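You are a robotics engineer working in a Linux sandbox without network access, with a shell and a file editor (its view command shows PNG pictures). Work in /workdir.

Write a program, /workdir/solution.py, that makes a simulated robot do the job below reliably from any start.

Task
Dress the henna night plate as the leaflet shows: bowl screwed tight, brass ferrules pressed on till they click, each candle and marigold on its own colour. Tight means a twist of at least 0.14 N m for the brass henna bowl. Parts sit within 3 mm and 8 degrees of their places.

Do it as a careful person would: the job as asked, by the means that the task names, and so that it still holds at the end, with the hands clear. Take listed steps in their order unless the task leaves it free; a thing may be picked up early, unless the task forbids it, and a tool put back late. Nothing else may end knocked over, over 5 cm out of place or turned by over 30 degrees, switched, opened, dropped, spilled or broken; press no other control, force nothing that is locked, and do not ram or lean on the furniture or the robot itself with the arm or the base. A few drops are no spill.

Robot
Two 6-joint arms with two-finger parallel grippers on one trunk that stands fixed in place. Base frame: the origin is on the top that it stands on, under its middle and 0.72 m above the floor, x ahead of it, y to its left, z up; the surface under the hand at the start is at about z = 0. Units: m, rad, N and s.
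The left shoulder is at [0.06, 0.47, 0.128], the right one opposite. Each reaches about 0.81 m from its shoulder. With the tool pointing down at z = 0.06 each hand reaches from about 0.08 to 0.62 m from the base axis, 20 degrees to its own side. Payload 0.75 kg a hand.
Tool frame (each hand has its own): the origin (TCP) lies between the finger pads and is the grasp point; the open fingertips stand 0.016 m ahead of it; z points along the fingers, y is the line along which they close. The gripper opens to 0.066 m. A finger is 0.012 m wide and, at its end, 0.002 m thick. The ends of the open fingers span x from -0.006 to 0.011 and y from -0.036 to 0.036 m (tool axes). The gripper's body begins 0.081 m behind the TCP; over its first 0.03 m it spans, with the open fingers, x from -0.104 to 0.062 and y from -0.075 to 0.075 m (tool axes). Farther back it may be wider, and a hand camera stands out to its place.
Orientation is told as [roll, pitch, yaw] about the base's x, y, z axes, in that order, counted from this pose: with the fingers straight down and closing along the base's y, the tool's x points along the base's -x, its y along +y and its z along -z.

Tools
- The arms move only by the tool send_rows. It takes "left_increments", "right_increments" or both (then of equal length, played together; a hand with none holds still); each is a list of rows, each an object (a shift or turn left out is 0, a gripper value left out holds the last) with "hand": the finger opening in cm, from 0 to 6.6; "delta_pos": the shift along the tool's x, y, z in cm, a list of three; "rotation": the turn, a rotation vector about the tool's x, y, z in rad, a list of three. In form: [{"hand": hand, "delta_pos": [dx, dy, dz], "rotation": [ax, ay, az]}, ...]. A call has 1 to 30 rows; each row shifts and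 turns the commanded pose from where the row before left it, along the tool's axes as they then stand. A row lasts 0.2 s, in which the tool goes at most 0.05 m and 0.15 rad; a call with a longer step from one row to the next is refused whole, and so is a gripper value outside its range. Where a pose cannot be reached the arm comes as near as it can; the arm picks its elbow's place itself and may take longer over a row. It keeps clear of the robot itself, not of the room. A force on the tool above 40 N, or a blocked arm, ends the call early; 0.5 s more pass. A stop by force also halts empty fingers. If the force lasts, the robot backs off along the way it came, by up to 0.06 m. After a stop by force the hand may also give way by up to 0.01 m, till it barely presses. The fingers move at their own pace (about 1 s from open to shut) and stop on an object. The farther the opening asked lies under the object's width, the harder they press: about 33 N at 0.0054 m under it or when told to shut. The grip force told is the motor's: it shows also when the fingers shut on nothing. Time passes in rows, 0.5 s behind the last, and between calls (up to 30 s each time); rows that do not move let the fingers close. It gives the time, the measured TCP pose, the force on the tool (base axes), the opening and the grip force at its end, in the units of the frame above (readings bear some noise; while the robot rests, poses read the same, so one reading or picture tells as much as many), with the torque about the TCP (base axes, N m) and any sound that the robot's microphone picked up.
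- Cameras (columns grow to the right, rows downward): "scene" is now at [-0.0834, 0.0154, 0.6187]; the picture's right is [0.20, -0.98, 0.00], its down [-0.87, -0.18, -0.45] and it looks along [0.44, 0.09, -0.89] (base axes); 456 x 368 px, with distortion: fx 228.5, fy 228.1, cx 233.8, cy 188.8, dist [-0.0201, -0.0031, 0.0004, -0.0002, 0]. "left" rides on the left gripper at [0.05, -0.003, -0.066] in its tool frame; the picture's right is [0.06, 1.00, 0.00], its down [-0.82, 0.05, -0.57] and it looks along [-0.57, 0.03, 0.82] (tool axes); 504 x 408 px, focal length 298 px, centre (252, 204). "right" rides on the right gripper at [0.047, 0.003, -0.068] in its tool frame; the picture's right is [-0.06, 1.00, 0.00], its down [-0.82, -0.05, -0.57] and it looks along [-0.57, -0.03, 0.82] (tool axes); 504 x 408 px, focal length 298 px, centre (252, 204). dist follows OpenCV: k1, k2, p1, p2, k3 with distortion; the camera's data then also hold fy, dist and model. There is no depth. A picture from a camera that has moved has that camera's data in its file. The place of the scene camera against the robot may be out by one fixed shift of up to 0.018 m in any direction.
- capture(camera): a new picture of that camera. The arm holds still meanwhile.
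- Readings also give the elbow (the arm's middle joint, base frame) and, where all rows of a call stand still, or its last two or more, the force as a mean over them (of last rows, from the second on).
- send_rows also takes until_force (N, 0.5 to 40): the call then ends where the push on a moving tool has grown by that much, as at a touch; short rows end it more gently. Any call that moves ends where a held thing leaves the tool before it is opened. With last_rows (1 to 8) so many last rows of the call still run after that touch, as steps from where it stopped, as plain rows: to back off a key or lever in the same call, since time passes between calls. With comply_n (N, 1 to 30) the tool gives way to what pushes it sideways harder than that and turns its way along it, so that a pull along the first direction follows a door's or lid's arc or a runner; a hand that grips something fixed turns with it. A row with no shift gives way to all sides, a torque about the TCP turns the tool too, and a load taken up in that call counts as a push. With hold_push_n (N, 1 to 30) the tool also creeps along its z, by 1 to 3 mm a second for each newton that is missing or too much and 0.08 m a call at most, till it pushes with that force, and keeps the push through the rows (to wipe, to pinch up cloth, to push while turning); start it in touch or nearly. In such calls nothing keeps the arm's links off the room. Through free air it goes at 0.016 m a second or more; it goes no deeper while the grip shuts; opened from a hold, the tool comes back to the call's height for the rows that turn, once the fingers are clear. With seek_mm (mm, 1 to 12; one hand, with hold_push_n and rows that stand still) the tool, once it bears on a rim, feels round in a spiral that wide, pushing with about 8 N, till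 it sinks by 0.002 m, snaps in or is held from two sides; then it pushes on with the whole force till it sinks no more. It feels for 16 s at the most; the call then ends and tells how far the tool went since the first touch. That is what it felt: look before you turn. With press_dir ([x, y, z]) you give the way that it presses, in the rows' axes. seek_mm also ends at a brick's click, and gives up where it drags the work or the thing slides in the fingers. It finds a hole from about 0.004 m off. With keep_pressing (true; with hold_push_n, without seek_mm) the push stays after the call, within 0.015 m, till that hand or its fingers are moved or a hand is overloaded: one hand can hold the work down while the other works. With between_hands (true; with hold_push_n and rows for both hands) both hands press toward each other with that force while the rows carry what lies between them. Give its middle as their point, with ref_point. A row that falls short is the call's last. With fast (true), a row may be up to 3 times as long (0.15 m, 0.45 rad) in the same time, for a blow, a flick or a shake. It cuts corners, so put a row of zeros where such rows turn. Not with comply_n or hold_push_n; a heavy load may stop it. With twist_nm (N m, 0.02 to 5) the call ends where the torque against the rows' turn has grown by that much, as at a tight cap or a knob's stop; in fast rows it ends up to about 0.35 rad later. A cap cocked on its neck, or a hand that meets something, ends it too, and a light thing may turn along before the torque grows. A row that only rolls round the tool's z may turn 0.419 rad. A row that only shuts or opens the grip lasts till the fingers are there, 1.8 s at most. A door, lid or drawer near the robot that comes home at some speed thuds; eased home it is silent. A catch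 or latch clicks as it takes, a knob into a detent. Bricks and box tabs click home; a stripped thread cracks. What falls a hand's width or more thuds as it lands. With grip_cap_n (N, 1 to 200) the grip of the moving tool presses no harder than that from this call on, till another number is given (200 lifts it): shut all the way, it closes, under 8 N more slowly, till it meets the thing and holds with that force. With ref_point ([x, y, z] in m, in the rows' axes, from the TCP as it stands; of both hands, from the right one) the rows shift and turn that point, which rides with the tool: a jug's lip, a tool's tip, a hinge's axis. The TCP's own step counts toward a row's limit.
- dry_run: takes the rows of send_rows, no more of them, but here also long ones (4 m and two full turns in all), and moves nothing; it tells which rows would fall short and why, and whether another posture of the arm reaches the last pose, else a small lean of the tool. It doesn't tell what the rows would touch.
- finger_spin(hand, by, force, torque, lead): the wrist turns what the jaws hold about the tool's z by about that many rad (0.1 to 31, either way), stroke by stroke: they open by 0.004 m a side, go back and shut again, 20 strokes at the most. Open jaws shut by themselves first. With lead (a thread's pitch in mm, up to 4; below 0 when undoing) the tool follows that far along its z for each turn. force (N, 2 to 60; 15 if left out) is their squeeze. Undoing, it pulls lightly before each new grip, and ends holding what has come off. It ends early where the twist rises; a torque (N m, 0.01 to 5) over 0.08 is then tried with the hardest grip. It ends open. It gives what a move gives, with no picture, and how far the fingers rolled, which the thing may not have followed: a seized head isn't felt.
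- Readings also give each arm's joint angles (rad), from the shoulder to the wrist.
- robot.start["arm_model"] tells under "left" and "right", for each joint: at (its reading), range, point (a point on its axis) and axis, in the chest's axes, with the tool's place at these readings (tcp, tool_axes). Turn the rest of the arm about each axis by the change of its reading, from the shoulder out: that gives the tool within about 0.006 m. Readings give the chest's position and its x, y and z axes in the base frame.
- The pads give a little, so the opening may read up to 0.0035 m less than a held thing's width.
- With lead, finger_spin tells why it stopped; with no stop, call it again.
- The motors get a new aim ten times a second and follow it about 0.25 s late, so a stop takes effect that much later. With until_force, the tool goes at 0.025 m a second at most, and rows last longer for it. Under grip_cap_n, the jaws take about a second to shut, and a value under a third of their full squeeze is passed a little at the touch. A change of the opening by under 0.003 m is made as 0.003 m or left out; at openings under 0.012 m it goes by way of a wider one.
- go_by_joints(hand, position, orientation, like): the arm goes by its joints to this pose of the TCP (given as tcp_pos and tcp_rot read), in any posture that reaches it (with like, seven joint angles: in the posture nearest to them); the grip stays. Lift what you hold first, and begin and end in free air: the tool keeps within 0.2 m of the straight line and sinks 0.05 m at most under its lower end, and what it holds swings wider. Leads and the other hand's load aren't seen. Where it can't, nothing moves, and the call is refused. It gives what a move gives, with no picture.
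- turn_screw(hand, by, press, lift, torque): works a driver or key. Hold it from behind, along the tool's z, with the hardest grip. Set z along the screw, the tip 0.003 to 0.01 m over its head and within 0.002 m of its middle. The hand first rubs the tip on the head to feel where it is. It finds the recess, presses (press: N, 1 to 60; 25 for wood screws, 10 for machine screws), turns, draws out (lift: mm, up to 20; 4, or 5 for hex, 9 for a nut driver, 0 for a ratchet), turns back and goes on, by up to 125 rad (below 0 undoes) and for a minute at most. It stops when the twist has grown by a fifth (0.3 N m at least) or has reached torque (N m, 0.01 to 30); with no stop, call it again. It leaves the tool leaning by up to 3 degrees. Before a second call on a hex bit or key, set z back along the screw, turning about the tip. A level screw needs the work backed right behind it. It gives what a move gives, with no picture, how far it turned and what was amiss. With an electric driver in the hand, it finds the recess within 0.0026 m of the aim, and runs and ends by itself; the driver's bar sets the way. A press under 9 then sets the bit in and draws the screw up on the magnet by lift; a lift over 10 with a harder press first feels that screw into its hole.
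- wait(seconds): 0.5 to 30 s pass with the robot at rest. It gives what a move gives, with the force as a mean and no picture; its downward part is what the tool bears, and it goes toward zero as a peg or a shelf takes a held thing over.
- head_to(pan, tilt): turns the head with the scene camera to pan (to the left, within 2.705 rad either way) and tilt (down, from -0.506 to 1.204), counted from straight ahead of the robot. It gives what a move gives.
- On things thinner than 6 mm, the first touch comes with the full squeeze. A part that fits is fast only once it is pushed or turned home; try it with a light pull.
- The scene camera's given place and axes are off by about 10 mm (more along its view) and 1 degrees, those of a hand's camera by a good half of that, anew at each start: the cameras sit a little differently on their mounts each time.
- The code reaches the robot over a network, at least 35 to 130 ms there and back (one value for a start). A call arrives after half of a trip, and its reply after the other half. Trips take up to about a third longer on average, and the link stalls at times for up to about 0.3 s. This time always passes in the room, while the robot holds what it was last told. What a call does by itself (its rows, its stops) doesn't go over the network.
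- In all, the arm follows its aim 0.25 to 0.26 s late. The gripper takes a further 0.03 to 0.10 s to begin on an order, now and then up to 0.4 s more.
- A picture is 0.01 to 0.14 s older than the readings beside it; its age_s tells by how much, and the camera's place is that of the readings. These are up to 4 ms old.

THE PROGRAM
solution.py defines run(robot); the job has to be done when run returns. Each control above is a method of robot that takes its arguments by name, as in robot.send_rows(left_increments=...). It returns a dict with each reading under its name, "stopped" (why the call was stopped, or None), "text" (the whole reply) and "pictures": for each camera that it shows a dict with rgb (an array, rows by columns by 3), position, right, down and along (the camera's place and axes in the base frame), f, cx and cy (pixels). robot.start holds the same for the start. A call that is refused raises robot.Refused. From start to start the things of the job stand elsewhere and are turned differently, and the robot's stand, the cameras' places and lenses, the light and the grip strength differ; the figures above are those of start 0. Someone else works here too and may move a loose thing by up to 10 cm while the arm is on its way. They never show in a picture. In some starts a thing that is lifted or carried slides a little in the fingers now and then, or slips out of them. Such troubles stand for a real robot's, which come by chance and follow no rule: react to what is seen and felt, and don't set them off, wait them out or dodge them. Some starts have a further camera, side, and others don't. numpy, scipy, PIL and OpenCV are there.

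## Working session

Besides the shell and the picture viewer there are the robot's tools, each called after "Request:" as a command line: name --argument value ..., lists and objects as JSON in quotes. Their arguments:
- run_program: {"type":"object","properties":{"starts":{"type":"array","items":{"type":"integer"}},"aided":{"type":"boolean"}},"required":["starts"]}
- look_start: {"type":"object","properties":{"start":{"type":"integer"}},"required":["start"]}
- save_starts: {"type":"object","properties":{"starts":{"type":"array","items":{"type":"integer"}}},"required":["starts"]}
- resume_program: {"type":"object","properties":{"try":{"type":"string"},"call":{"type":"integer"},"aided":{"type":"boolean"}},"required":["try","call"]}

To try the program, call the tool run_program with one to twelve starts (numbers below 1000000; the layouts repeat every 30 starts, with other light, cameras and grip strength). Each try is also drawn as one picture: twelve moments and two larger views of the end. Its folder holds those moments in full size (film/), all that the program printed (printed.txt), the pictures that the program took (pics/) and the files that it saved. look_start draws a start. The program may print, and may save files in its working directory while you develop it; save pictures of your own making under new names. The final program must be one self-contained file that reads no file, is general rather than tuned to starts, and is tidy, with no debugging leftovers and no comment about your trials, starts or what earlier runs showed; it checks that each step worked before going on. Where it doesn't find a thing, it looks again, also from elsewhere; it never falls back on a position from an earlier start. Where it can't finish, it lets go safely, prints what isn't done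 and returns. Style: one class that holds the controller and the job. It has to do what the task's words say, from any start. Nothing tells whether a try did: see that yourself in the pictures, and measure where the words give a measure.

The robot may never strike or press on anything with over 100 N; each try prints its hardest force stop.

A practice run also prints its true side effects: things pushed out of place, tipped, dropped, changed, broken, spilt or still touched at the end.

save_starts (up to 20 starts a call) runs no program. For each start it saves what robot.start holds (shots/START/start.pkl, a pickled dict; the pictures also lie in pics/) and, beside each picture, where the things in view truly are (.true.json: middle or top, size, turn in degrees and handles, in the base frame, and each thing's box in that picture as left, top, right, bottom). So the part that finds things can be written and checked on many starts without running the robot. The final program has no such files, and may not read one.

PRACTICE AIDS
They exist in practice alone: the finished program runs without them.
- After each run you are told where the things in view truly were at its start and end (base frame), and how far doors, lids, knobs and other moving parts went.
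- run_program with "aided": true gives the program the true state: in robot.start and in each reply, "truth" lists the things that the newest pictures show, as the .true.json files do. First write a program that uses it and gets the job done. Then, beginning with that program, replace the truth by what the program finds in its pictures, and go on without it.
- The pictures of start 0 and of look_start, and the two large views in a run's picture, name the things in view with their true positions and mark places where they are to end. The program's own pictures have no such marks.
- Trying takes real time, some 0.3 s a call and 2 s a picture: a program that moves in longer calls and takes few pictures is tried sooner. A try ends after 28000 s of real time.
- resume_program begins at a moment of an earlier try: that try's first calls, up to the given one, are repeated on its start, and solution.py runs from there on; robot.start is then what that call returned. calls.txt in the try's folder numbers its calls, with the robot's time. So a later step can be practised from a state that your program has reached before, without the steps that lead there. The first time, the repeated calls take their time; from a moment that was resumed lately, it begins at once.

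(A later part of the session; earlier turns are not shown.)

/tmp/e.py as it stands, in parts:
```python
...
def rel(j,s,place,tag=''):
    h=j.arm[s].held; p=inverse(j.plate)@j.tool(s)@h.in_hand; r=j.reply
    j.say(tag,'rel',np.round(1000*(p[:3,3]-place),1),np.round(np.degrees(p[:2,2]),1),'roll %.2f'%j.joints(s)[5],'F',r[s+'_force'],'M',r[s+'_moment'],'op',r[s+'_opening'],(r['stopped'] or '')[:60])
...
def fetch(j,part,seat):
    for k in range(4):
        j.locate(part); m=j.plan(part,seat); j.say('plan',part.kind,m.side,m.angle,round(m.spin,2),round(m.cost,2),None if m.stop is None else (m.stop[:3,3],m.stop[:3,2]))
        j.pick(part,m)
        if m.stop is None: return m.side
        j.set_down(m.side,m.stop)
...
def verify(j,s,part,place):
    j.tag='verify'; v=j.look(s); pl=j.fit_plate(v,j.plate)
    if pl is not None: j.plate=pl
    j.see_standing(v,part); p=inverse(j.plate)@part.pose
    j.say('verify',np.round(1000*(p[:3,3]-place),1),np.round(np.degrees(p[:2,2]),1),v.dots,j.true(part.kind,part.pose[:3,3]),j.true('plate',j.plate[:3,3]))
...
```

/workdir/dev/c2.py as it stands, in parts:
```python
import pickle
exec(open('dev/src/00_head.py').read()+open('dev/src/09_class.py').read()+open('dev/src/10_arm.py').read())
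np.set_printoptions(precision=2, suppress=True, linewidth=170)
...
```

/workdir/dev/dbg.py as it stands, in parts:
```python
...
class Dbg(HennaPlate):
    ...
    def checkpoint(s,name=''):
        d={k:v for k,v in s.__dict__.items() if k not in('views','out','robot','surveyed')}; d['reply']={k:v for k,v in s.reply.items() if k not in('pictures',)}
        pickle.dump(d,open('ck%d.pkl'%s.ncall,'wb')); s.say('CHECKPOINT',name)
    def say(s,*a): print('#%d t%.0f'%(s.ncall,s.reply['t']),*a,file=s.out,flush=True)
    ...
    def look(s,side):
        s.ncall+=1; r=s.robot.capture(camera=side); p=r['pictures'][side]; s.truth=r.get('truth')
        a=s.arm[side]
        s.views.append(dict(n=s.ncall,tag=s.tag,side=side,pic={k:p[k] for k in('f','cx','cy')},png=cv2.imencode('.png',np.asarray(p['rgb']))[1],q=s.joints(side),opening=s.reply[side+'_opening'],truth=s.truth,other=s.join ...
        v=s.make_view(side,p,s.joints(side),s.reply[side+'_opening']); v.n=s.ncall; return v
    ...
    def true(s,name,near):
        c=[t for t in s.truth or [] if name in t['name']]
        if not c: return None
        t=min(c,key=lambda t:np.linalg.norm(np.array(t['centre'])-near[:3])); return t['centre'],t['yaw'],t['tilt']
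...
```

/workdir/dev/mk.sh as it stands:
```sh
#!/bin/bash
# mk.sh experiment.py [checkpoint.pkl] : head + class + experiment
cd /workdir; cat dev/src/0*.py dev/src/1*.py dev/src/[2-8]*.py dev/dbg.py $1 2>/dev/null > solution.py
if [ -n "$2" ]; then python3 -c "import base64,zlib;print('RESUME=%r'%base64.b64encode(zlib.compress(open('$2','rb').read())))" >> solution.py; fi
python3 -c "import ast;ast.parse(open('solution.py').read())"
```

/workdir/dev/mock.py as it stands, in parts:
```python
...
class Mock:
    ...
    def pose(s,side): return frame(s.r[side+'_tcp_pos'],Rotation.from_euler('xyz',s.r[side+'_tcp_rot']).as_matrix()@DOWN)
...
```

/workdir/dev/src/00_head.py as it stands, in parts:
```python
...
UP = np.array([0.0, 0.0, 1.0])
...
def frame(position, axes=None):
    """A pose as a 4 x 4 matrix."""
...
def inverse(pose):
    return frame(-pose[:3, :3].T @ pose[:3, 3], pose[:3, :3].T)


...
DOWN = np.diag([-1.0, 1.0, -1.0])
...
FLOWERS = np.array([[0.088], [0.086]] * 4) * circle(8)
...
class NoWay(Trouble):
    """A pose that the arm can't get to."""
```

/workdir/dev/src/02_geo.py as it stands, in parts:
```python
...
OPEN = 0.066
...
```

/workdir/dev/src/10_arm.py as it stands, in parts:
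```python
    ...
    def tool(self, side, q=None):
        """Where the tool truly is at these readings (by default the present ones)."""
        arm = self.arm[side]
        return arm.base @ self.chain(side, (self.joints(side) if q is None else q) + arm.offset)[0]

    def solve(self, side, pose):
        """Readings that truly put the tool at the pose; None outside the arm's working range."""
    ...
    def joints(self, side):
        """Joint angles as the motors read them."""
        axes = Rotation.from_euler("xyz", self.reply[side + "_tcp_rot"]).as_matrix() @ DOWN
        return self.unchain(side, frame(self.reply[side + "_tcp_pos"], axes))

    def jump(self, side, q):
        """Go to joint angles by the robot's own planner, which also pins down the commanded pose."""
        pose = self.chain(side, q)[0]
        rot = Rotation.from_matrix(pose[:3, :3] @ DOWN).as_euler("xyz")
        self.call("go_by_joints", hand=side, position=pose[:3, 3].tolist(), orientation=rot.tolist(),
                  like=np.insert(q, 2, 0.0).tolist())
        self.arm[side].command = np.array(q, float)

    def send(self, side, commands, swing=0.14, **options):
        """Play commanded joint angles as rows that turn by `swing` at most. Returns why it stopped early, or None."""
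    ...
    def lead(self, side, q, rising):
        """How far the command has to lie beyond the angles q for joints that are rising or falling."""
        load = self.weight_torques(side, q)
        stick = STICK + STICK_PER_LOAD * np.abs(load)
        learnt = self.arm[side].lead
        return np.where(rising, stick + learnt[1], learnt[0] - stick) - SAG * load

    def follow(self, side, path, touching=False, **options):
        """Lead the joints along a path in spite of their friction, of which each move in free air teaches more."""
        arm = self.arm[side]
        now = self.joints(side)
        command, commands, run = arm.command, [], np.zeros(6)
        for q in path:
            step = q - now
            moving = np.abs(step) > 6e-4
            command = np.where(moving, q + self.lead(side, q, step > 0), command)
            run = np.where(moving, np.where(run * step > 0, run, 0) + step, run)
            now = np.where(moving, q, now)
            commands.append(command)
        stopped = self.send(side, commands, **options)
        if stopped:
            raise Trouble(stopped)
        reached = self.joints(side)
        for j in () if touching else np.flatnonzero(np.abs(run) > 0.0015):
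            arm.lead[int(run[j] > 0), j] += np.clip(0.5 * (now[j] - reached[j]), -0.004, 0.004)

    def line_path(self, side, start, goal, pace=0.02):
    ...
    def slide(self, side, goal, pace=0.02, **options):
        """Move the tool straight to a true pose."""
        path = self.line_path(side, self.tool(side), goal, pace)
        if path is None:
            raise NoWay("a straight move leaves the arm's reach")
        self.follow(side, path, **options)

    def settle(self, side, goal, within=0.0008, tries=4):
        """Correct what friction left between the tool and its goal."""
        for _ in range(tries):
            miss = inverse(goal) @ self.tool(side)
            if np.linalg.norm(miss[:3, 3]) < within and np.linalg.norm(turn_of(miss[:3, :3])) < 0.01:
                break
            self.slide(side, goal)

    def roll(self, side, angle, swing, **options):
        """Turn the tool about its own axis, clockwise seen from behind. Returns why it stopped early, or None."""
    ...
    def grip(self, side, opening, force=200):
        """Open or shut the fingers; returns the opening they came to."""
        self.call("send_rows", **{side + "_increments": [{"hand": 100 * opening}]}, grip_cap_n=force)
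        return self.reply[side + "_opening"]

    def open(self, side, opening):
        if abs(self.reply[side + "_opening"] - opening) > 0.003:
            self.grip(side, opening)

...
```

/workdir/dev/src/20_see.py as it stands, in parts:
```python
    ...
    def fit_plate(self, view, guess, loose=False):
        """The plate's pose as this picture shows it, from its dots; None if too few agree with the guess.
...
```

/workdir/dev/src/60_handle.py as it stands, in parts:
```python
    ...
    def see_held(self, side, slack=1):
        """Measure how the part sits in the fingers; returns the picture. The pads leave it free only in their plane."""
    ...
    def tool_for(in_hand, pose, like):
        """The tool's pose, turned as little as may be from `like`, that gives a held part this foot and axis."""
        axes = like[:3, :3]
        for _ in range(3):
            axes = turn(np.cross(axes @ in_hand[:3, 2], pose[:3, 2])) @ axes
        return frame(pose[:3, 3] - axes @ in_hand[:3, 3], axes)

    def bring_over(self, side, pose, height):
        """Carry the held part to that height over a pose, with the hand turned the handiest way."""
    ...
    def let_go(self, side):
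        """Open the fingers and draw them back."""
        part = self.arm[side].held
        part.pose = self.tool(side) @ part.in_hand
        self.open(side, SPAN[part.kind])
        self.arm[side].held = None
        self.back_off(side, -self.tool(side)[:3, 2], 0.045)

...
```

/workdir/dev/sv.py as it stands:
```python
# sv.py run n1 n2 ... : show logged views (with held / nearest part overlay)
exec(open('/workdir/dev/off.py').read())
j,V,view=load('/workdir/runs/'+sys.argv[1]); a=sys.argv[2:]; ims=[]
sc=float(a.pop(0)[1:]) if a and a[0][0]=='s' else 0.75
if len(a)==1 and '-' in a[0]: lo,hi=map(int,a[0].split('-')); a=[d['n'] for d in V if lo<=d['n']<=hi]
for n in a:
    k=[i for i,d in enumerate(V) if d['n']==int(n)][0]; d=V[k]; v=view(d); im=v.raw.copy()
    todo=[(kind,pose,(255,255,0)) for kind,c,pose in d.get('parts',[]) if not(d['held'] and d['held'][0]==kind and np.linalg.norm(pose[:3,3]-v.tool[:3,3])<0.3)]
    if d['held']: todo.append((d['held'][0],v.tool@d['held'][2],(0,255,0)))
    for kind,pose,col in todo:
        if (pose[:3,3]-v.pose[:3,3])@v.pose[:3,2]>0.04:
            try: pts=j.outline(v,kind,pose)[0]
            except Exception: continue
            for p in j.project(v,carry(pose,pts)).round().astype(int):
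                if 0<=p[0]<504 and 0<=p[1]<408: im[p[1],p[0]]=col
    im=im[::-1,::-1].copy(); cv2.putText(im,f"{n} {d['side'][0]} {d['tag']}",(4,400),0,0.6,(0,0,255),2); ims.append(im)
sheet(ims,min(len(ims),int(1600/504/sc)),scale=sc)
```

```bash
cd /workdir && python3 - <<'EOF'
p='dev/src/10_arm.py'; s=open(p).read()
s=s.replace('''    def follow(self, side, path, touching=False, **options):
        """Lead the joints along a path in spite of their friction, of which each move in free air teaches more."""
''','''    def follow(self, side, path, touching=False, fine=False):
        """Lead the joints along a path in spite of their friction, of which each move in free air teaches more.

        A `fine` move is a short one that goes by the joints, which ends more exactly than rows do.
        """
''')
s=s.replace('''        stopped = self.send(side, commands, **options)
        if stopped:
''','''        stopped = self.jump(side, command) if fine else self.send(side, commands)
        if stopped:
''')
s=s.replace('''            arm.lead[int(run[j] > 0), j] += np.clip(0.5 * (now[j] - reached[j]), -0.004, 0.004)
''','''            arm.lead[int(run[j] > 0), j] += np.clip((0.5 if fine else 0.2) * (now[j] - reached[j]), -0.003, 0.003)
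''')
s=s.replace('''        self.arm[side].command = np.array(q, float)
''','''        self.arm[side].command = self.joints(side) if self.reply["stopped"] else np.array(q, float)
        return self.reply["stopped"]
''')
s=s.replace('''    def settle(self, side, goal, within=0.0008, tries=4):''','''    def nudge(self, side, goal, touching=False):
        """A short, exact move of the tool to a true pose."""
        q = self.solve(side, goal)
        if q is None:
            raise NoWay("the pose is out of the arm's reach")
        self.follow(side, [q], touching, fine=True)

    def settle(self, side, goal, within=0.0008, tries=4):''')
s=s.replace('''                break
            self.slide(side, goal)
''','''                break
            self.nudge(side, goal)
''')
open(p,'w').write(s)
EOF
cat > dev/e9.py <<'EOF'
@guarded
def run(j):
    s='left'; part=j.arm[s].held; a=j.arm[s]
    for i in (1,3,5,7,1):
        c=FLOWERS[i]; j.bring_over(s,j.plate@frame(c+0.025*UP),0.03); o=[]
        for z in (0.045,0.038,0.034,0.031,0.028,0.022,0.016,0.03,0.022,0.016):
            j.nudge(s,j.tool_for(part.in_hand,j.plate@frame(c+z*UP),j.tool(s))); p=inverse(j.plate)@j.tool(s)@part.in_hand
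            o.append('(%.1f %.1f %.1f)'%tuple(1000*(p[:3,3]-c-z*UP)))
        j.say(i,*o)
    j.see_held(s); j.plate=j.fit_plate(j.see_held(s),j.plate); j.checkpoint()
    for z in (0.013,0.01,0.007,0.004,0.001,-0.002,-0.005,-0.008):
        j.nudge(s,j.tool_for(part.in_hand,j.plate@frame(c+z*UP),j.tool(s)),True); rel(j,s,c,'z%.0f'%(z*1000))
    j.look(s); j.say(j.true('ferrule',part.pose[:3,3]))
EOF
cat dev/x.py dev/e9.py > /tmp/e.py && dev/mk.sh /tmp/e.py runs/019_start1/ck147.pkl && echo ok
```

```text
ok
```

Request:
resume_program --try "019_start1" --call 147 --aided true

```text
start 1: the program ran to its end; ended at 331 s after 66 calls; force stops 0; side effects: henna ferrule is still touched; picture: runs/022_start1/film.png
truly, at the start (base frame, m): henna night plate middle [0.33, 0.058, 0.011], turned -76.0 degrees; candle middle [0.385, -0.195, 0.039], turned 180.0 degrees; plastic marigold middle [0.024, 0.109, 0.018], turned -53.0 degrees; candle middle [0.445, -0.195, 0.039], turned 180.0 degrees; plastic marigold middle [0.104, 0.299, 0.018], turned 69.0 degrees; candle middle [0.385, -0.255, 0.039], turned 180.0 degrees; plastic marigold middle [0.118, 0.207, 0.018], turned -28.0 degrees; candle middle [0.445, -0.255, 0.039], turned 180.0 degrees; plastic marigold middle [0.486, 0.334, 0.018], turned 156.0 degrees; brass henna bowl middle [0.321, 0.372, 0.025], turned -98.0 degrees; candle ferrule middle [0.243, -0.21, 0.013], turned -83.0 degrees; candle ferrule middle [0.208, -0.281, 0.013], turned -150.0 degrees; candle ferrule middle [0.143, -0.074, 0.013], turned 41.0 degrees; candle ferrule middle [0.048, -0.101, 0.013], turned 27.0 degrees; leaflet middle [0.606, 0.051, 0.133], turned -91.0 degrees; lac bangle middle [0.32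, -0.445, 0.006], turned -90.0 degrees
truly, at the end (base frame, m): henna night plate middle [0.331, 0.057, 0.011], turned -76.0 degrees; candle middle [0.385, -0.195, 0.039], turned 180.0 degrees; plastic marigold middle [0.024, 0.109, 0.018], turned -53.0 degrees; candle middle [0.445, -0.195, 0.039], turned 180.0 degrees; plastic marigold middle [0.104, 0.299, 0.018], turned 69.0 degrees; candle middle [0.385, -0.255, 0.039], turned 180.0 degrees; plastic marigold middle [0.118, 0.207, 0.018], turned -28.0 degrees; candle middle [0.445, -0.255, 0.039], turned 180.0 degrees; plastic marigold middle [0.486, 0.334, 0.018], turned 156.0 degrees; brass henna bowl middle [0.131, 0.093, 0.025], turned -158.0 degrees; candle ferrule middle [0.243, -0.21, 0.013], turned -83.0 degrees; candle ferrule middle [0.208, -0.281, 0.013], turned -150.0 degrees; candle ferrule middle [0.257, 0.101, 0.022], turned -48.0 degrees; candle ferrule middle [0.048, -0.101, 0.013], turned 27.0 degrees; lac bangle middle [0.32, -0.445, 0.006], turned -90.0 degrees; lac bangle middle [0.225, -0.445, 0.006], turned -90.0 degrees
```

```bash
cd /workdir && cut -c1-260 runs/022_start1/dbg.txt
```

```text
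#158 t278 1 (-0.3 1.8 -1.0) (0.2 1.5 -0.9) (-0.2 0.1 -0.5) (-0.2 0.1 -0.7) (0.3 -0.5 0.4) (0.2 0.2 -0.1) (-0.2 0.1 0.5) (-0.5 1.0 -0.4) (-0.0 -0.4 0.4) (0.6 -0.5 -1.0)
#169 t288 3 (-0.2 0.3 -0.8) (-0.0 0.2 -0.1) (0.1 0.1 -0.0) (-0.4 -0.1 0.5) (0.4 -0.3 0.5) (0.5 -0.2 -0.6) (-0.2 -0.4 0.0) (-0.7 -0.4 0.9) (0.2 -0.4 0.1) (0.5 -0.4 0.0)
#180 t301 5 (0.3 -0.7 0.3) (-0.7 1.6 1.4) (-0.3 -0.2 -2.5) (-0.2 0.0 -0.9) (-0.3 -0.2 -0.3) (-0.6 -0.2 0.5) (0.3 -0.3 -1.5) (1.2 0.2 -4.0) (-0.1 -0.2 1.9) (-0.3 0.2 1.0)
#191 t313 7 (0.2 -0.1 0.4) (0.5 -0.5 -0.6) (-0.5 1.2 -0.5) (0.3 -0.5 0.4) (-0.9 1.3 0.1) (-0.1 -0.3 0.7) (-0.4 0.5 -0.2) (0.9 -0.7 -1.1) (-0.8 1.2 0.7) (-0.9 1.1 -1.0)
#202 t324 1 (0.5 -0.2 -0.4) (1.3 -1.2 -0.3) (-0.7 0.7 -0.2) (0.1 -0.5 0.3) (-0.0 1.0 -1.3) (-0.4 0.2 0.6) (0.3 0.7 0.5) (0.0 0.4 -0.0) (0.2 -0.7 0.5) (0.1 -0.8 -0.4)
#203 t324 held ferrule [2.2 0.1 6.5] [-0.017  0.008 -1.   ] q 0.64 op 0.0253
#204 t324 held ferrule [2.2 0.1 6.5] [-0.018  0.008 -1.   ] q 0.65 op 0.0253
#204 t324 CHECKPOINT 
#205 t325 z13 rel [ 0.1  0.2 12. ] [-0.1  0. ] roll -0.53 F [0.5, -1.9, 2.2] M [0.2, 0.02, -0.03] op 0.0253 
#206 t326 z10 rel [ 0.1  0.3 10.4] [0.1 0.1] roll -0.53 F [0.9, -0.9, 2.5] M [0.15, 0.02, -0.05] op 0.0253 
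#207 t327 z7 rel [0.2 0.1 7. ] [0.1 0.1] roll -0.53 F [0.3, -1.9, 2.8] M [0.2, 0.04, -0.02] op 0.0253 
#208 t328 z4 rel [0.6 0.2 3.2] [-0.2  0.1] roll -0.53 F [-1.6, 2.2, 2.0] M [0.21, 0.03, -0.04] op 0.0253 
#209 t328 z1 rel [-0.1 -0.2  1.4] [-0.  0.] roll -0.54 F [0.4, -0.5, 4.5] M [0.25, 0.06, -0.06] op 0.0253 
#210 t329 z-2 rel [-0.3 -0.2  1.2] [0.1 0.1] roll -0.53 F [-0.6, -0.1, 13.5] M [0.26, 0.09, 0.01] op 0.0253 
#211 t330 z-5 rel [-0.4  0.   0.6] [0.3 0.1] roll -0.54 F [-2.0, 3.0, 16.9] M [0.25, 0.1, -0.03] op 0.0253 
#212 t331 z-8 rel [-1.5 -0.3  0.4] [0.6 0.2] roll -0.53 F [-2.6, 3.7, 19.6] M [0.27, 0.12, -0.06] op 0.0253 
#213 t331 ([0.257, 0.101, 0.022], -48.0, 1)
```

```bash
cd /workdir && cat > dev/e9.py <<'EOF'
@guarded
def run(j):
    s='left'; part=j.arm[s].held; a=j.arm[s]; c=FLOWERS[1]
    for z in (0.013,0.01,0.007,0.004,0.001):
        j.nudge(s,j.tool_for(part.in_hand,j.plate@frame(c+z*UP),j.tool(s)),True); rel(j,s,c,'z%.0f'%(z*1000))
    j.let_go(s); verify(j,s,part,c); j.checkpoint('dropped')
    j.grip(s,0.0)
    tip=frame([0.0037,0,0.0155+0.034],DOWN); a.held=SimpleNamespace(in_hand=tip,kind='ferrule',colour='brass')
    T=j.tool_for(tip,j.plate@frame(c+0.006*UP),j.tool(s)); j.slide(s,T); j.settle(s,T,0.0005); rel(j,s,c,'above')
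    for z in np.arange(0.002,-0.045,-0.003):
        j.nudge(s,j.tool_for(tip,j.plate@frame(c+z*UP),j.tool(s)),True); rel(j,s,c,'z%.0f'%(z*1000))
        if 'click' in j.reply['text'] or j.reply[s+'_force'][2]>34: break
    j.say(j.reply['text']); j.say(j.reply.keys())
    j.nudge(s,j.tool_for(tip,j.plate@frame(c+0.01*UP),j.tool(s)),True); a.held=None; j.grip(s,OPEN); verify(j,s,part,c); j.checkpoint('pressed')
EOF
cat dev/x.py dev/e9.py > /tmp/e.py && dev/mk.sh /tmp/e.py runs/022_start1/ck204.pkl && echo ok
```

```text
ok
```

Request:
resume_program --try "022_start1" --call 204 --aided true

```text
start 1: the program ran to its end; ended at 349 s after 26 calls; force stops 0; side effects: none; picture: runs/023_start1/film.png
truly, at the start (base frame, m): henna night plate middle [0.33, 0.058, 0.011], turned -76.0 degrees; candle middle [0.385, -0.195, 0.039], turned 180.0 degrees; plastic marigold middle [0.024, 0.109, 0.018], turned -53.0 degrees; candle middle [0.445, -0.195, 0.039], turned 180.0 degrees; plastic marigold middle [0.104, 0.299, 0.018], turned 69.0 degrees; candle middle [0.385, -0.255, 0.039], turned 180.0 degrees; plastic marigold middle [0.118, 0.207, 0.018], turned -28.0 degrees; candle middle [0.445, -0.255, 0.039], turned 180.0 degrees; plastic marigold middle [0.486, 0.334, 0.018], turned 156.0 degrees; brass henna bowl middle [0.321, 0.372, 0.025], turned -98.0 degrees; candle ferrule middle [0.243, -0.21, 0.013], turned -83.0 degrees; candle ferrule middle [0.208, -0.281, 0.013], turned -150.0 degrees; candle ferrule middle [0.143, -0.074, 0.013], turned 41.0 degrees; candle ferrule middle [0.048, -0.101, 0.013], turned 27.0 degrees; leaflet middle [0.606, 0.051, 0.133], turned -91.0 degrees; lac bangle middle [0.32, -0.445,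 0.006], turned -90.0 degrees
truly, at the end (base frame, m): henna night plate middle [0.331, 0.055, 0.011], turned -76.0 degrees; candle middle [0.385, -0.195, 0.039], turned 180.0 degrees; plastic marigold middle [0.024, 0.109, 0.018], turned -53.0 degrees; candle middle [0.445, -0.195, 0.039], turned 180.0 degrees; plastic marigold middle [0.104, 0.299, 0.018], turned 69.0 degrees; candle middle [0.385, -0.255, 0.039], turned 180.0 degrees; plastic marigold middle [0.118, 0.207, 0.018], turned -28.0 degrees; candle middle [0.445, -0.255, 0.039], turned 180.0 degrees; brass henna bowl middle [0.131, 0.093, 0.025], turned -158.0 degrees; candle ferrule middle [0.243, -0.21, 0.013], turned -83.0 degrees; candle ferrule middle [0.208, -0.281, 0.013], turned -150.0 degrees; candle ferrule middle [0.257, 0.1, 0.021], turned -50.0 degrees; candle ferrule middle [0.048, -0.101, 0.013], turned 27.0 degrees; lac bangle middle [0.32, -0.445, 0.006], turned -90.0 degrees; lac bangle middle [0.225, -0.445, 0.006], turned -90.0 degrees; kara bangle middle [0.32, -0.54, 0.008], turned -90.0 degrees
```

```bash
cd /workdir && cut -c1-260 runs/023_start1/dbg.txt
```

```text
#205 t325 z13 rel [-0.1  0.  12.5] [0.  0.1] roll -0.53 F [0.4, -2.1, 2.5] M [0.21, 0.01, -0.05] op 0.0253 
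#206 t326 z10 rel [0.2 0.3 9.9] [0.1 0.1] roll -0.53 F [0.3, -1.0, 2.9] M [0.17, 0.04, -0.04] op 0.0253 
#207 t326 z7 rel [0.8 0.3 6.1] [-0.3 -0. ] roll -0.53 F [-2.5, 2.8, 1.4] M [0.18, 0.02, -0.03] op 0.0253 
#208 t327 z4 rel [-0.1  0.1  3.7] [0.1 0.1] roll -0.53 F [-1.0, -0.9, 2.0] M [0.2, 0.03, -0.02] op 0.0253 
#209 t328 z1 rel [-0.2  0.1  1.6] [0.1 0.1] roll -0.53 F [0.6, -0.7, 2.7] M [0.2, 0.04, -0.02] op 0.0253 
#212 t332 standing ferrule [-0.2  0.3  0.6] [-0.0002  0.0061  1.    ] q 0.32 col 0.21 low 0.0064
#212 t332 verify [ 0.2 -0.2  2.6] [ 0.4 -0.1] 39 ([0.257, 0.102, 0.022], -50.0, 0) ([0.33, 0.058, 0.011], -76.0, 0)
#212 t332 CHECKPOINT dropped
#216 t336 above rel [0.1 0.5 5.7] [-0.1 -0.1] roll -0.53 F [2.4, -4.4, -4.3] M [-0.11, -0.15, -0.02] op 0.0 
#217 t337 z2 rel [-0.4 -0.4  2.6] [0.1 0.1] roll -0.53 F [-0.2, -0.9, 2.3] M [0.13, 0.11, 0.03] op 0.0 
#218 t338 z-1 rel [-0.8 -0.5 -0.1] [0.1 0.1] roll -0.53 F [0.1, -0.8, 3.8] M [0.22, -0.03, 0.0] op 0.0 
#219 t339 z-4 rel [-0.4 -0.3 -3.7] [0.1 0.1] roll -0.53 F [1.0, -0.7, 3.4] M [0.2, 0.03, -0.02] op 0.0 
#220 t340 z-7 rel [-0.4 -0.4 -6.9] [0.1 0.1] roll -0.53 F [0.1, -1.2, 2.9] M [0.2, 0.02, 0.02] op 0.0 
#221 t340 z-10 rel [-0.5 -0.6 -8.8] [0.2 0.1] roll -0.53 F [1.1, -0.8, 6.1] M [0.19, 0.05, -0.01] op 0.0 
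#222 t341 z-13 rel [-1.  -1.  -9.1] [0.3 0.1] roll -0.53 F [-0.6, -0.1, 11.5] M [0.21, 0.09, 0.0] op 0.0 
#223 t342 TEXT go_by_joints ['heard: snap']
#223 t342 z-16 rel [-1.2 -0.9 -9.7] [0.5 0.2] roll -0.53 F [0.4, -1.5, 9.9] M [0.05, 0.0, -0.01] op 0.0 
#224 t343 z-19 rel [-1.2 -0.7 -9.8] [0.6 0.1] roll -0.53 F [-4.3, 9.5, 19.3] M [0.02, -0.1, 0.01] op 0.0 
#225 t344 z-22 rel [-3.2 -1.2 -9.9] [1.2 0.2] roll -0.53 F [-1.9, 6.1, 23.6] M [-0.04, 0.02, 0.02] op 0.0 
#226 t345 z-25 rel [ -4.4  -1.5 -10.1] [1.4 0.3] roll -0.53 F [-3.5, 5.3, 30.4] M [0.22, 0.0, 0.1] op 0.0 
#227 t346 z-28 rel [ -5.   -1.4 -10.2] [1.5 0.3] roll -0.53 F [-3.8, 7.9, 36.3] M [0.39, 0.09, 0.07] op 0.0 
#227 t346 t: 345.7
left_tcp_pos: [0.2621, 0.1018, 0.0435]
left_tcp_rot: [0.005, 0.008, -1.606]
left_force: [-3.8, 7.9, 36.3]
left_moment: [0.39, 0.09, 0.07]
left_opening: 0.0
left_grasp_force: 25.9
left_joint angles: [1.073, 0.351, 0.0, 1.73, -0.01, 1.066, -0.529]
left_elbow: [0.1357, 0.33, 0.389]
right_tcp_pos: [0.2868, -0.4157, 0.2417]
right_tcp_rot: [0.0, -0.03, 0.044]
right_force: [5.2, 2.6, 3.0]
right_moment: [0.03, 0.09, 0.01]
right_opening: 0.0659
right_grasp_force: 0.0
right_joint angles: [0.239, -0.435, 0.0, 1.951, -0.005, 1.595, 0.194]
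right_elbow: [-0.0101, -0.487, 0.4251]
chest position: [-0.0001, 0.0001, 0.1279]
chest axes: [[1.0, 0.0, 0.0003], [0.0, 1.0, 0.0001], [-0.0003, -0.0001, 1.0]]
head pan, tilt: [0.124, 1.045]
#227 t346 dict_keys(['stopped', 'text', 't', 'left_tcp_pos', 'left_tcp_rot', 'left_force', 'left_moment', 'left_opening', 'left_grasp_force', 'left_joint angles', 'left_elbow', 'right_tcp_pos', 'right_tcp_rot', 'right_force', 'right_moment', 'right_opening', '
#230 t349 standing ferrule [ 0.8 -1.3  0.1] [ 0.0036 -0.0078  1.    ] q 0.26 col 0.20 low 0.0064
#230 t349 verify [ 1.6 -0.   2.3] [-0.4 -0.1] 46 ([0.257, 0.1, 0.021], -50.0, 0) ([0.331, 0.055, 0.011], -76.0, 0)
#230 t349 CHECKPOINT pressed
```

```bash
cd /workdir && cat > dev/e9.py <<'EOF'
def put(j,part,i,entry,end):
    c=FLOWERS[i]; s=fetch(j,part,j.plate@frame(c+(entry-0.012)*UP)); j.bring_over(s,j.plate@frame(c+entry*UP),0.02)
    for z in (0.012,0.006,0.003):
        j.tag='over'; v=j.see_held(s); pl=j.fit_plate(v,j.plate)
        if pl is not None: j.say('plate',np.round(1000*(pl[:3,3]-j.plate[:3,3]),1),v.dots); j.plate=pl
        j.settle(s,j.tool_for(part.in_hand,j.plate@frame(c+(entry+z)*UP),j.tool(s)),0.0006,1 if z>0.004 else 4); rel(j,s,c)
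    j.checkpoint('over')
    for z in np.arange(entry,end,-0.003):
        j.nudge(s,j.tool_for(part.in_hand,j.plate@frame(c+z*UP),j.tool(s)),True); rel(j,s,c,'z%.0f'%(z*1000))
        if j.reply[s+'_force'][2]>11: break
    j.see_held(s); j.let_go(s); verify(j,s,part,c)
@guarded
def run(j):
    put(j,[p for p in j.parts if p.colour=='pink'][0],2,0.017,-0.01)
    put(j,[p for p in j.parts if p.colour=='red'][0],1,0.034,0.0)
EOF
cat dev/x.py dev/e9.py > /tmp/e.py && dev/mk.sh /tmp/e.py runs/023_start1/ck230.pkl && echo ok
```

```text
ok
```

Request:
resume_program --try "023_start1" --call 230 --aided true

```text
start 1: the program ran to its end; ended at 434 s after 68 calls; force stops 0; side effects: none; picture: runs/024_start1/film.png
truly, at the start (base frame, m): henna night plate middle [0.33, 0.058, 0.011], turned -76.0 degrees; candle middle [0.385, -0.195, 0.039], turned 180.0 degrees; plastic marigold middle [0.024, 0.109, 0.018], turned -53.0 degrees; candle middle [0.445, -0.195, 0.039], turned 180.0 degrees; plastic marigold middle [0.104, 0.299, 0.018], turned 69.0 degrees; candle middle [0.385, -0.255, 0.039], turned 180.0 degrees; plastic marigold middle [0.118, 0.207, 0.018], turned -28.0 degrees; candle middle [0.445, -0.255, 0.039], turned 180.0 degrees; plastic marigold middle [0.486, 0.334, 0.018], turned 156.0 degrees; brass henna bowl middle [0.321, 0.372, 0.025], turned -98.0 degrees; candle ferrule middle [0.243, -0.21, 0.013], turned -83.0 degrees; candle ferrule middle [0.208, -0.281, 0.013], turned -150.0 degrees; candle ferrule middle [0.143, -0.074, 0.013], turned 41.0 degrees; candle ferrule middle [0.048, -0.101, 0.013], turned 27.0 degrees; leaflet middle [0.606, 0.051, 0.133], turned -91.0 degrees; lac bangle middle [0.32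, -0.445, 0.006], turned -90.0 degrees
truly, at the end (base frame, m): henna night plate middle [0.331, 0.056, 0.011], turned -76.0 degrees; candle middle [0.258, 0.1, 0.058], turned -147.0 degrees; plastic marigold middle [0.024, 0.109, 0.018], turned -53.0 degrees; candle middle [0.445, -0.195, 0.039], turned 180.0 degrees; plastic marigold middle [0.104, 0.299, 0.018], turned 69.0 degrees; candle middle [0.385, -0.255, 0.039], turned 180.0 degrees; plastic marigold middle [0.118, 0.207, 0.018], turned -28.0 degrees; candle middle [0.445, -0.255, 0.039], turned 180.0 degrees; plastic marigold middle [0.245, 0.034, 0.024], turned 98.0 degrees; brass henna bowl middle [0.131, 0.093, 0.025], turned -158.0 degrees; candle ferrule middle [0.243, -0.21, 0.013], turned -83.0 degrees; candle ferrule middle [0.208, -0.281, 0.013], turned -150.0 degrees; candle ferrule middle [0.257, 0.1, 0.021], turned -51.0 degrees; candle ferrule middle [0.048, -0.101, 0.013], turned 27.0 degrees; leaflet middle [0.606, 0.051, 0.133], turned -91.0 degrees
```

```bash
cd /workdir && cut -c1-200 runs/024_start1/dbg.txt; python3 dev/sv.py 024_start1 s0.6 231-400
```

```text
#234 t356 inspect marigold pink [0.4917 0.3272 0.026 ] -> [0.4916 0.3271 0.0257] [ 0.0011 -0.0008  1.    ] q 0.63 ([0.486, 0.334, 0.018], 156.0, 0)
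#234 t356 plan marigold left 30 0.26 0.21 None
#237 t360 standing marigold [ 0.1 -0.  -0.2] [0.006  0.0016 1.    ] q 0.79 col 0.81 low 0.0005
#239 t363 at l [491.4 326.8  30.7] roll 1.23 F [0.8, -0.7, -5.6] M [0.01, -0.05, -0.06] op 0.048 0.1 
#240 t365 shut l [492.8 326.9  32.9] roll 1.22 F [2.5, -0.5, 0.0] M [-0.06, 0.01, 0.02] op 0.0317 16.3 
#242 t366 held marigold [ 4.1 -0.   7.6] [-0.491 -0.003 -0.871] q 0.58 op 0.0314
#244 t373 held marigold [3.8 0.  7.5] [-0.503 -0.002 -0.864] q 0.48 op 0.0314
#244 t373 plate [0.  0.2 0. ] 33
#245 t374  rel [-0.3 -0.3 28.9] [ 0. -0.] roll 0.88 F [0.0, -1.4, 3.1] M [0.14, 0.04, 0.13] op 0.0314 
#246 t374 held marigold [ 3.2 -0.   7.9] [-0.531 -0.002 -0.847] q 0.52 op 0.0314
#246 t374 plate [-0.1  0.  -0.3] 31
#247 t375  rel [ 0.1 -0.3 23.1] [-0.3 -0.2] roll 0.95 F [0.2, -0.9, 3.2] M [0.12, 0.05, 0.07] op 0.0314 
#248 t375 held marigold [ 3.2 -0.1  8. ] [-0.533 -0.002 -0.846] q 0.49 op 0.0314
#248 t375 plate [-0.1  0.2  0.3] 27
#252 t379  rel [-0.6  0.  20.9] [ 0.2 -0.1] roll 0.98 F [-0.9, 2.7, 2.2] M [0.18, -0.06, 0.08] op 0.0314 
#252 t379 CHECKPOINT over
#253 t380 z17 rel [ 0.   0.2 16.7] [-0.2 -0.2] roll 0.97 F [0.1, -1.6, 3.7] M [0.18, -0.02, 0.05] op 0.0314 
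#254 t381 z14 rel [-0.4  0.1 13.7] [-0.2 -0.1] roll 0.98 F [1.2, -0.8, 3.7] M [0.15, -0.01, 0.12] op 0.0314 
#255 t382 z11 rel [-0.6  0.2 10.9] [-0.1 -0.1] roll 0.98 F [1.6, -1.9, 4.1] M [0.12, -0.01, 0.14] op 0.0314 
#256 t382 z8 rel [-0.3  0.2  8.1] [-0.1 -0.1] roll 1.00 F [1.0, -1.8, 3.4] M [0.14, 0.04, 0.16] op 0.0314 
#257 t383 z5 rel [-0.4 -0.1  4.8] [-0.2 -0.2] roll 1.00 F [0.8, -1.2, 3.2] M [0.17, 0.04, 0.13] op 0.0314 
#258 t384 z2 rel [-0.7  0.2  2.2] [-0.1 -0.1] roll 1.01 F [0.1, -0.3, 3.9] M [0.16, 0.06, 0.15] op 0.0314 
#259 t385 z-1 rel [-1.1  0.   2.1] [0.1 0. ] roll 1.02 F [-0.3, -0.2, 6.2] M [0.2, 0.07, 0.14] op 0.0314 
#260 t386 z-4 rel [-2.5 -0.5  1.7] [ 0.5 -0.1] roll 1.03 F [-0.9, 3.0, 12.1] M [0.17, 0.03, 0.15] op 0.0314 
#261 t386 held marigold [ 1.2 -0.2 10.6] [-0.56  -0.    -0.829] q 0.58 op 0.0314
#264 t390 standing marigold [-1.3  0.8  0.6] [ 0.0083 -0.0093  0.9999] q 0.51 col 0.92 low 0.0056
#264 t390 verify [-2.5 -0.9  1.3] [-0.7 -0.4] 41 ([0.245, 0.033, 0.024], 98.0, 0) ([0.331, 0.055, 0.011], -76.0, 0)
#269 t400 inspect candle red [ 0.3833 -0.2     0.0401] -> [ 0.3825 -0.1995  0.0398] [-0.0003 -0.0023  1.    ] q 0.76 ([0.385, -0.195, 0.039], 180.0, 0)
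#269 t400 plan candle right 20 1.05 0.07 None
#272 t407 standing candle [-1.1 -1.5  1.4] [-0.0046 -0.0061  1.    ] q 0.76 col 0.88 low 0.0011
#273 t409 at r [ 381.1 -202.1   66.3] roll -0.61 F [0.7, -0.9, 2.7] M [-0.15, 0.12, 0.07] op 0.0339 0.1 
#274 t410 shut r [ 380.7 -200.7   65.6] roll -0.61 F [2.2, 1.1, 2.8] M [-0.12, 0.11, 0.02] op 0.0166 19.0 
#276 t412 held candle [3.3 0.4 8.9] [-0.322  0.014 -0.947] q 0.65 op 0.0166
#278 t418 held candle [2.8 0.4 9.4] [-0.33   0.009 -0.944] q 0.57 op 0.0166
#279 t419  rel [ 1.2  0.9 45.6] [-0.2 -0.2] roll -0.50 F [7.1, 17.4, 1.3] M [-0.2, -0.02, 0.03] op 0.0166 
#280 t419 held candle [2.7 0.4 9.6] [-0.333  0.007 -0.943] q 0.56 op 0.0166
#281 t420  rel [ 0.8  0.9 40.5] [-0.3 -0.1] roll -0.51 F [6.6, 16.3, 0.2] M [-0.16, 0.12, -0.01] op 0.0166 
#282 t420 held candle [2.4 0.4 9.9] [-0.337  0.007 -0.941] q 0.53 op 0.0166
#286 t424  rel [-0.6  0.1 35.4] [ 0.1 -0.2] roll -0.51 F [0.4, -1.4, 1.2] M [0.17, -0.07, 0.0] op 0.0166 
#286 t424 CHECKPOINT over
#287 t425 z34 rel [ 0.4  0.2 33.9] [-0.1  0.2] roll -0.51 F [4.7, 9.9, -1.1] M [-0.04, 0.08, 0.01] op 0.0166 
#288 t426 z31 rel [ 0.3  1.  29.1] [ 0.1 -0.1] roll -0.51 F [-1.7, -4.0, 0.7] M [-0.08, -0.02, 0.04] op 0.0166 
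#289 t427 z28 rel [ 0.5  0.8 27.2] [ 0.1 -0.2] roll -0.51 F [0.2, 1.8, 2.2] M [-0.2, 0.03, -0.01] op 0.0166 
#290 t428 z25 rel [ 0.3  0.5 23.3] [-0.   0.1] roll -0.52 F [5.7, 16.8, -0.9] M [-0.15, 0.09, 0.03] op 0.0166 
#291 t428 z22 rel [ 0.6  0.3 22.6] [-0.1  0.1] roll -0.52 F [-0.8, -2.7, 2.7] M [-0.19, 0.07, 0.04] op 0.0166 
#292 t429 z19 rel [ 0.4  0.5 17.1] [0.1 0.1] roll -0.52 F [0.1, 2.0, 2.7] M [-0.03, 0.11, 0.02] op 0.0166 
#293 t430 z16 rel [ 0.6  0.6 16. ] [0.1 0.1] roll -0.52 F [-0.9, -0.4, 2.1] M [-0.12, 0.13, 0.03] op 0.0166 
#294 t431 z13 rel [ 2.2 -0.6 15.2] [-0.4  0.1] roll -0.52 F [2.3, 6.9, 11.7] M [-0.34, 0.08, 0.01] op 0.0166 
#295 t431 held candle [ 2.7  0.4 10.2] [-0.422  0.001 -0.907] q 0.48 op 0.0166
#298 t434 standing candle [-0.2 -1.8  1.3] [-0.0014  0.0496  0.9988] q 0.55 col 0.88 low 0.0201
#298 t434 verify [-4.6  1.  16.2] [ 2.7 -0.5] 19 ([0.257, 0.1, 0.021], -51.0, 0) ([0.331, 0.056, 0.011], -76.0, 0)
```

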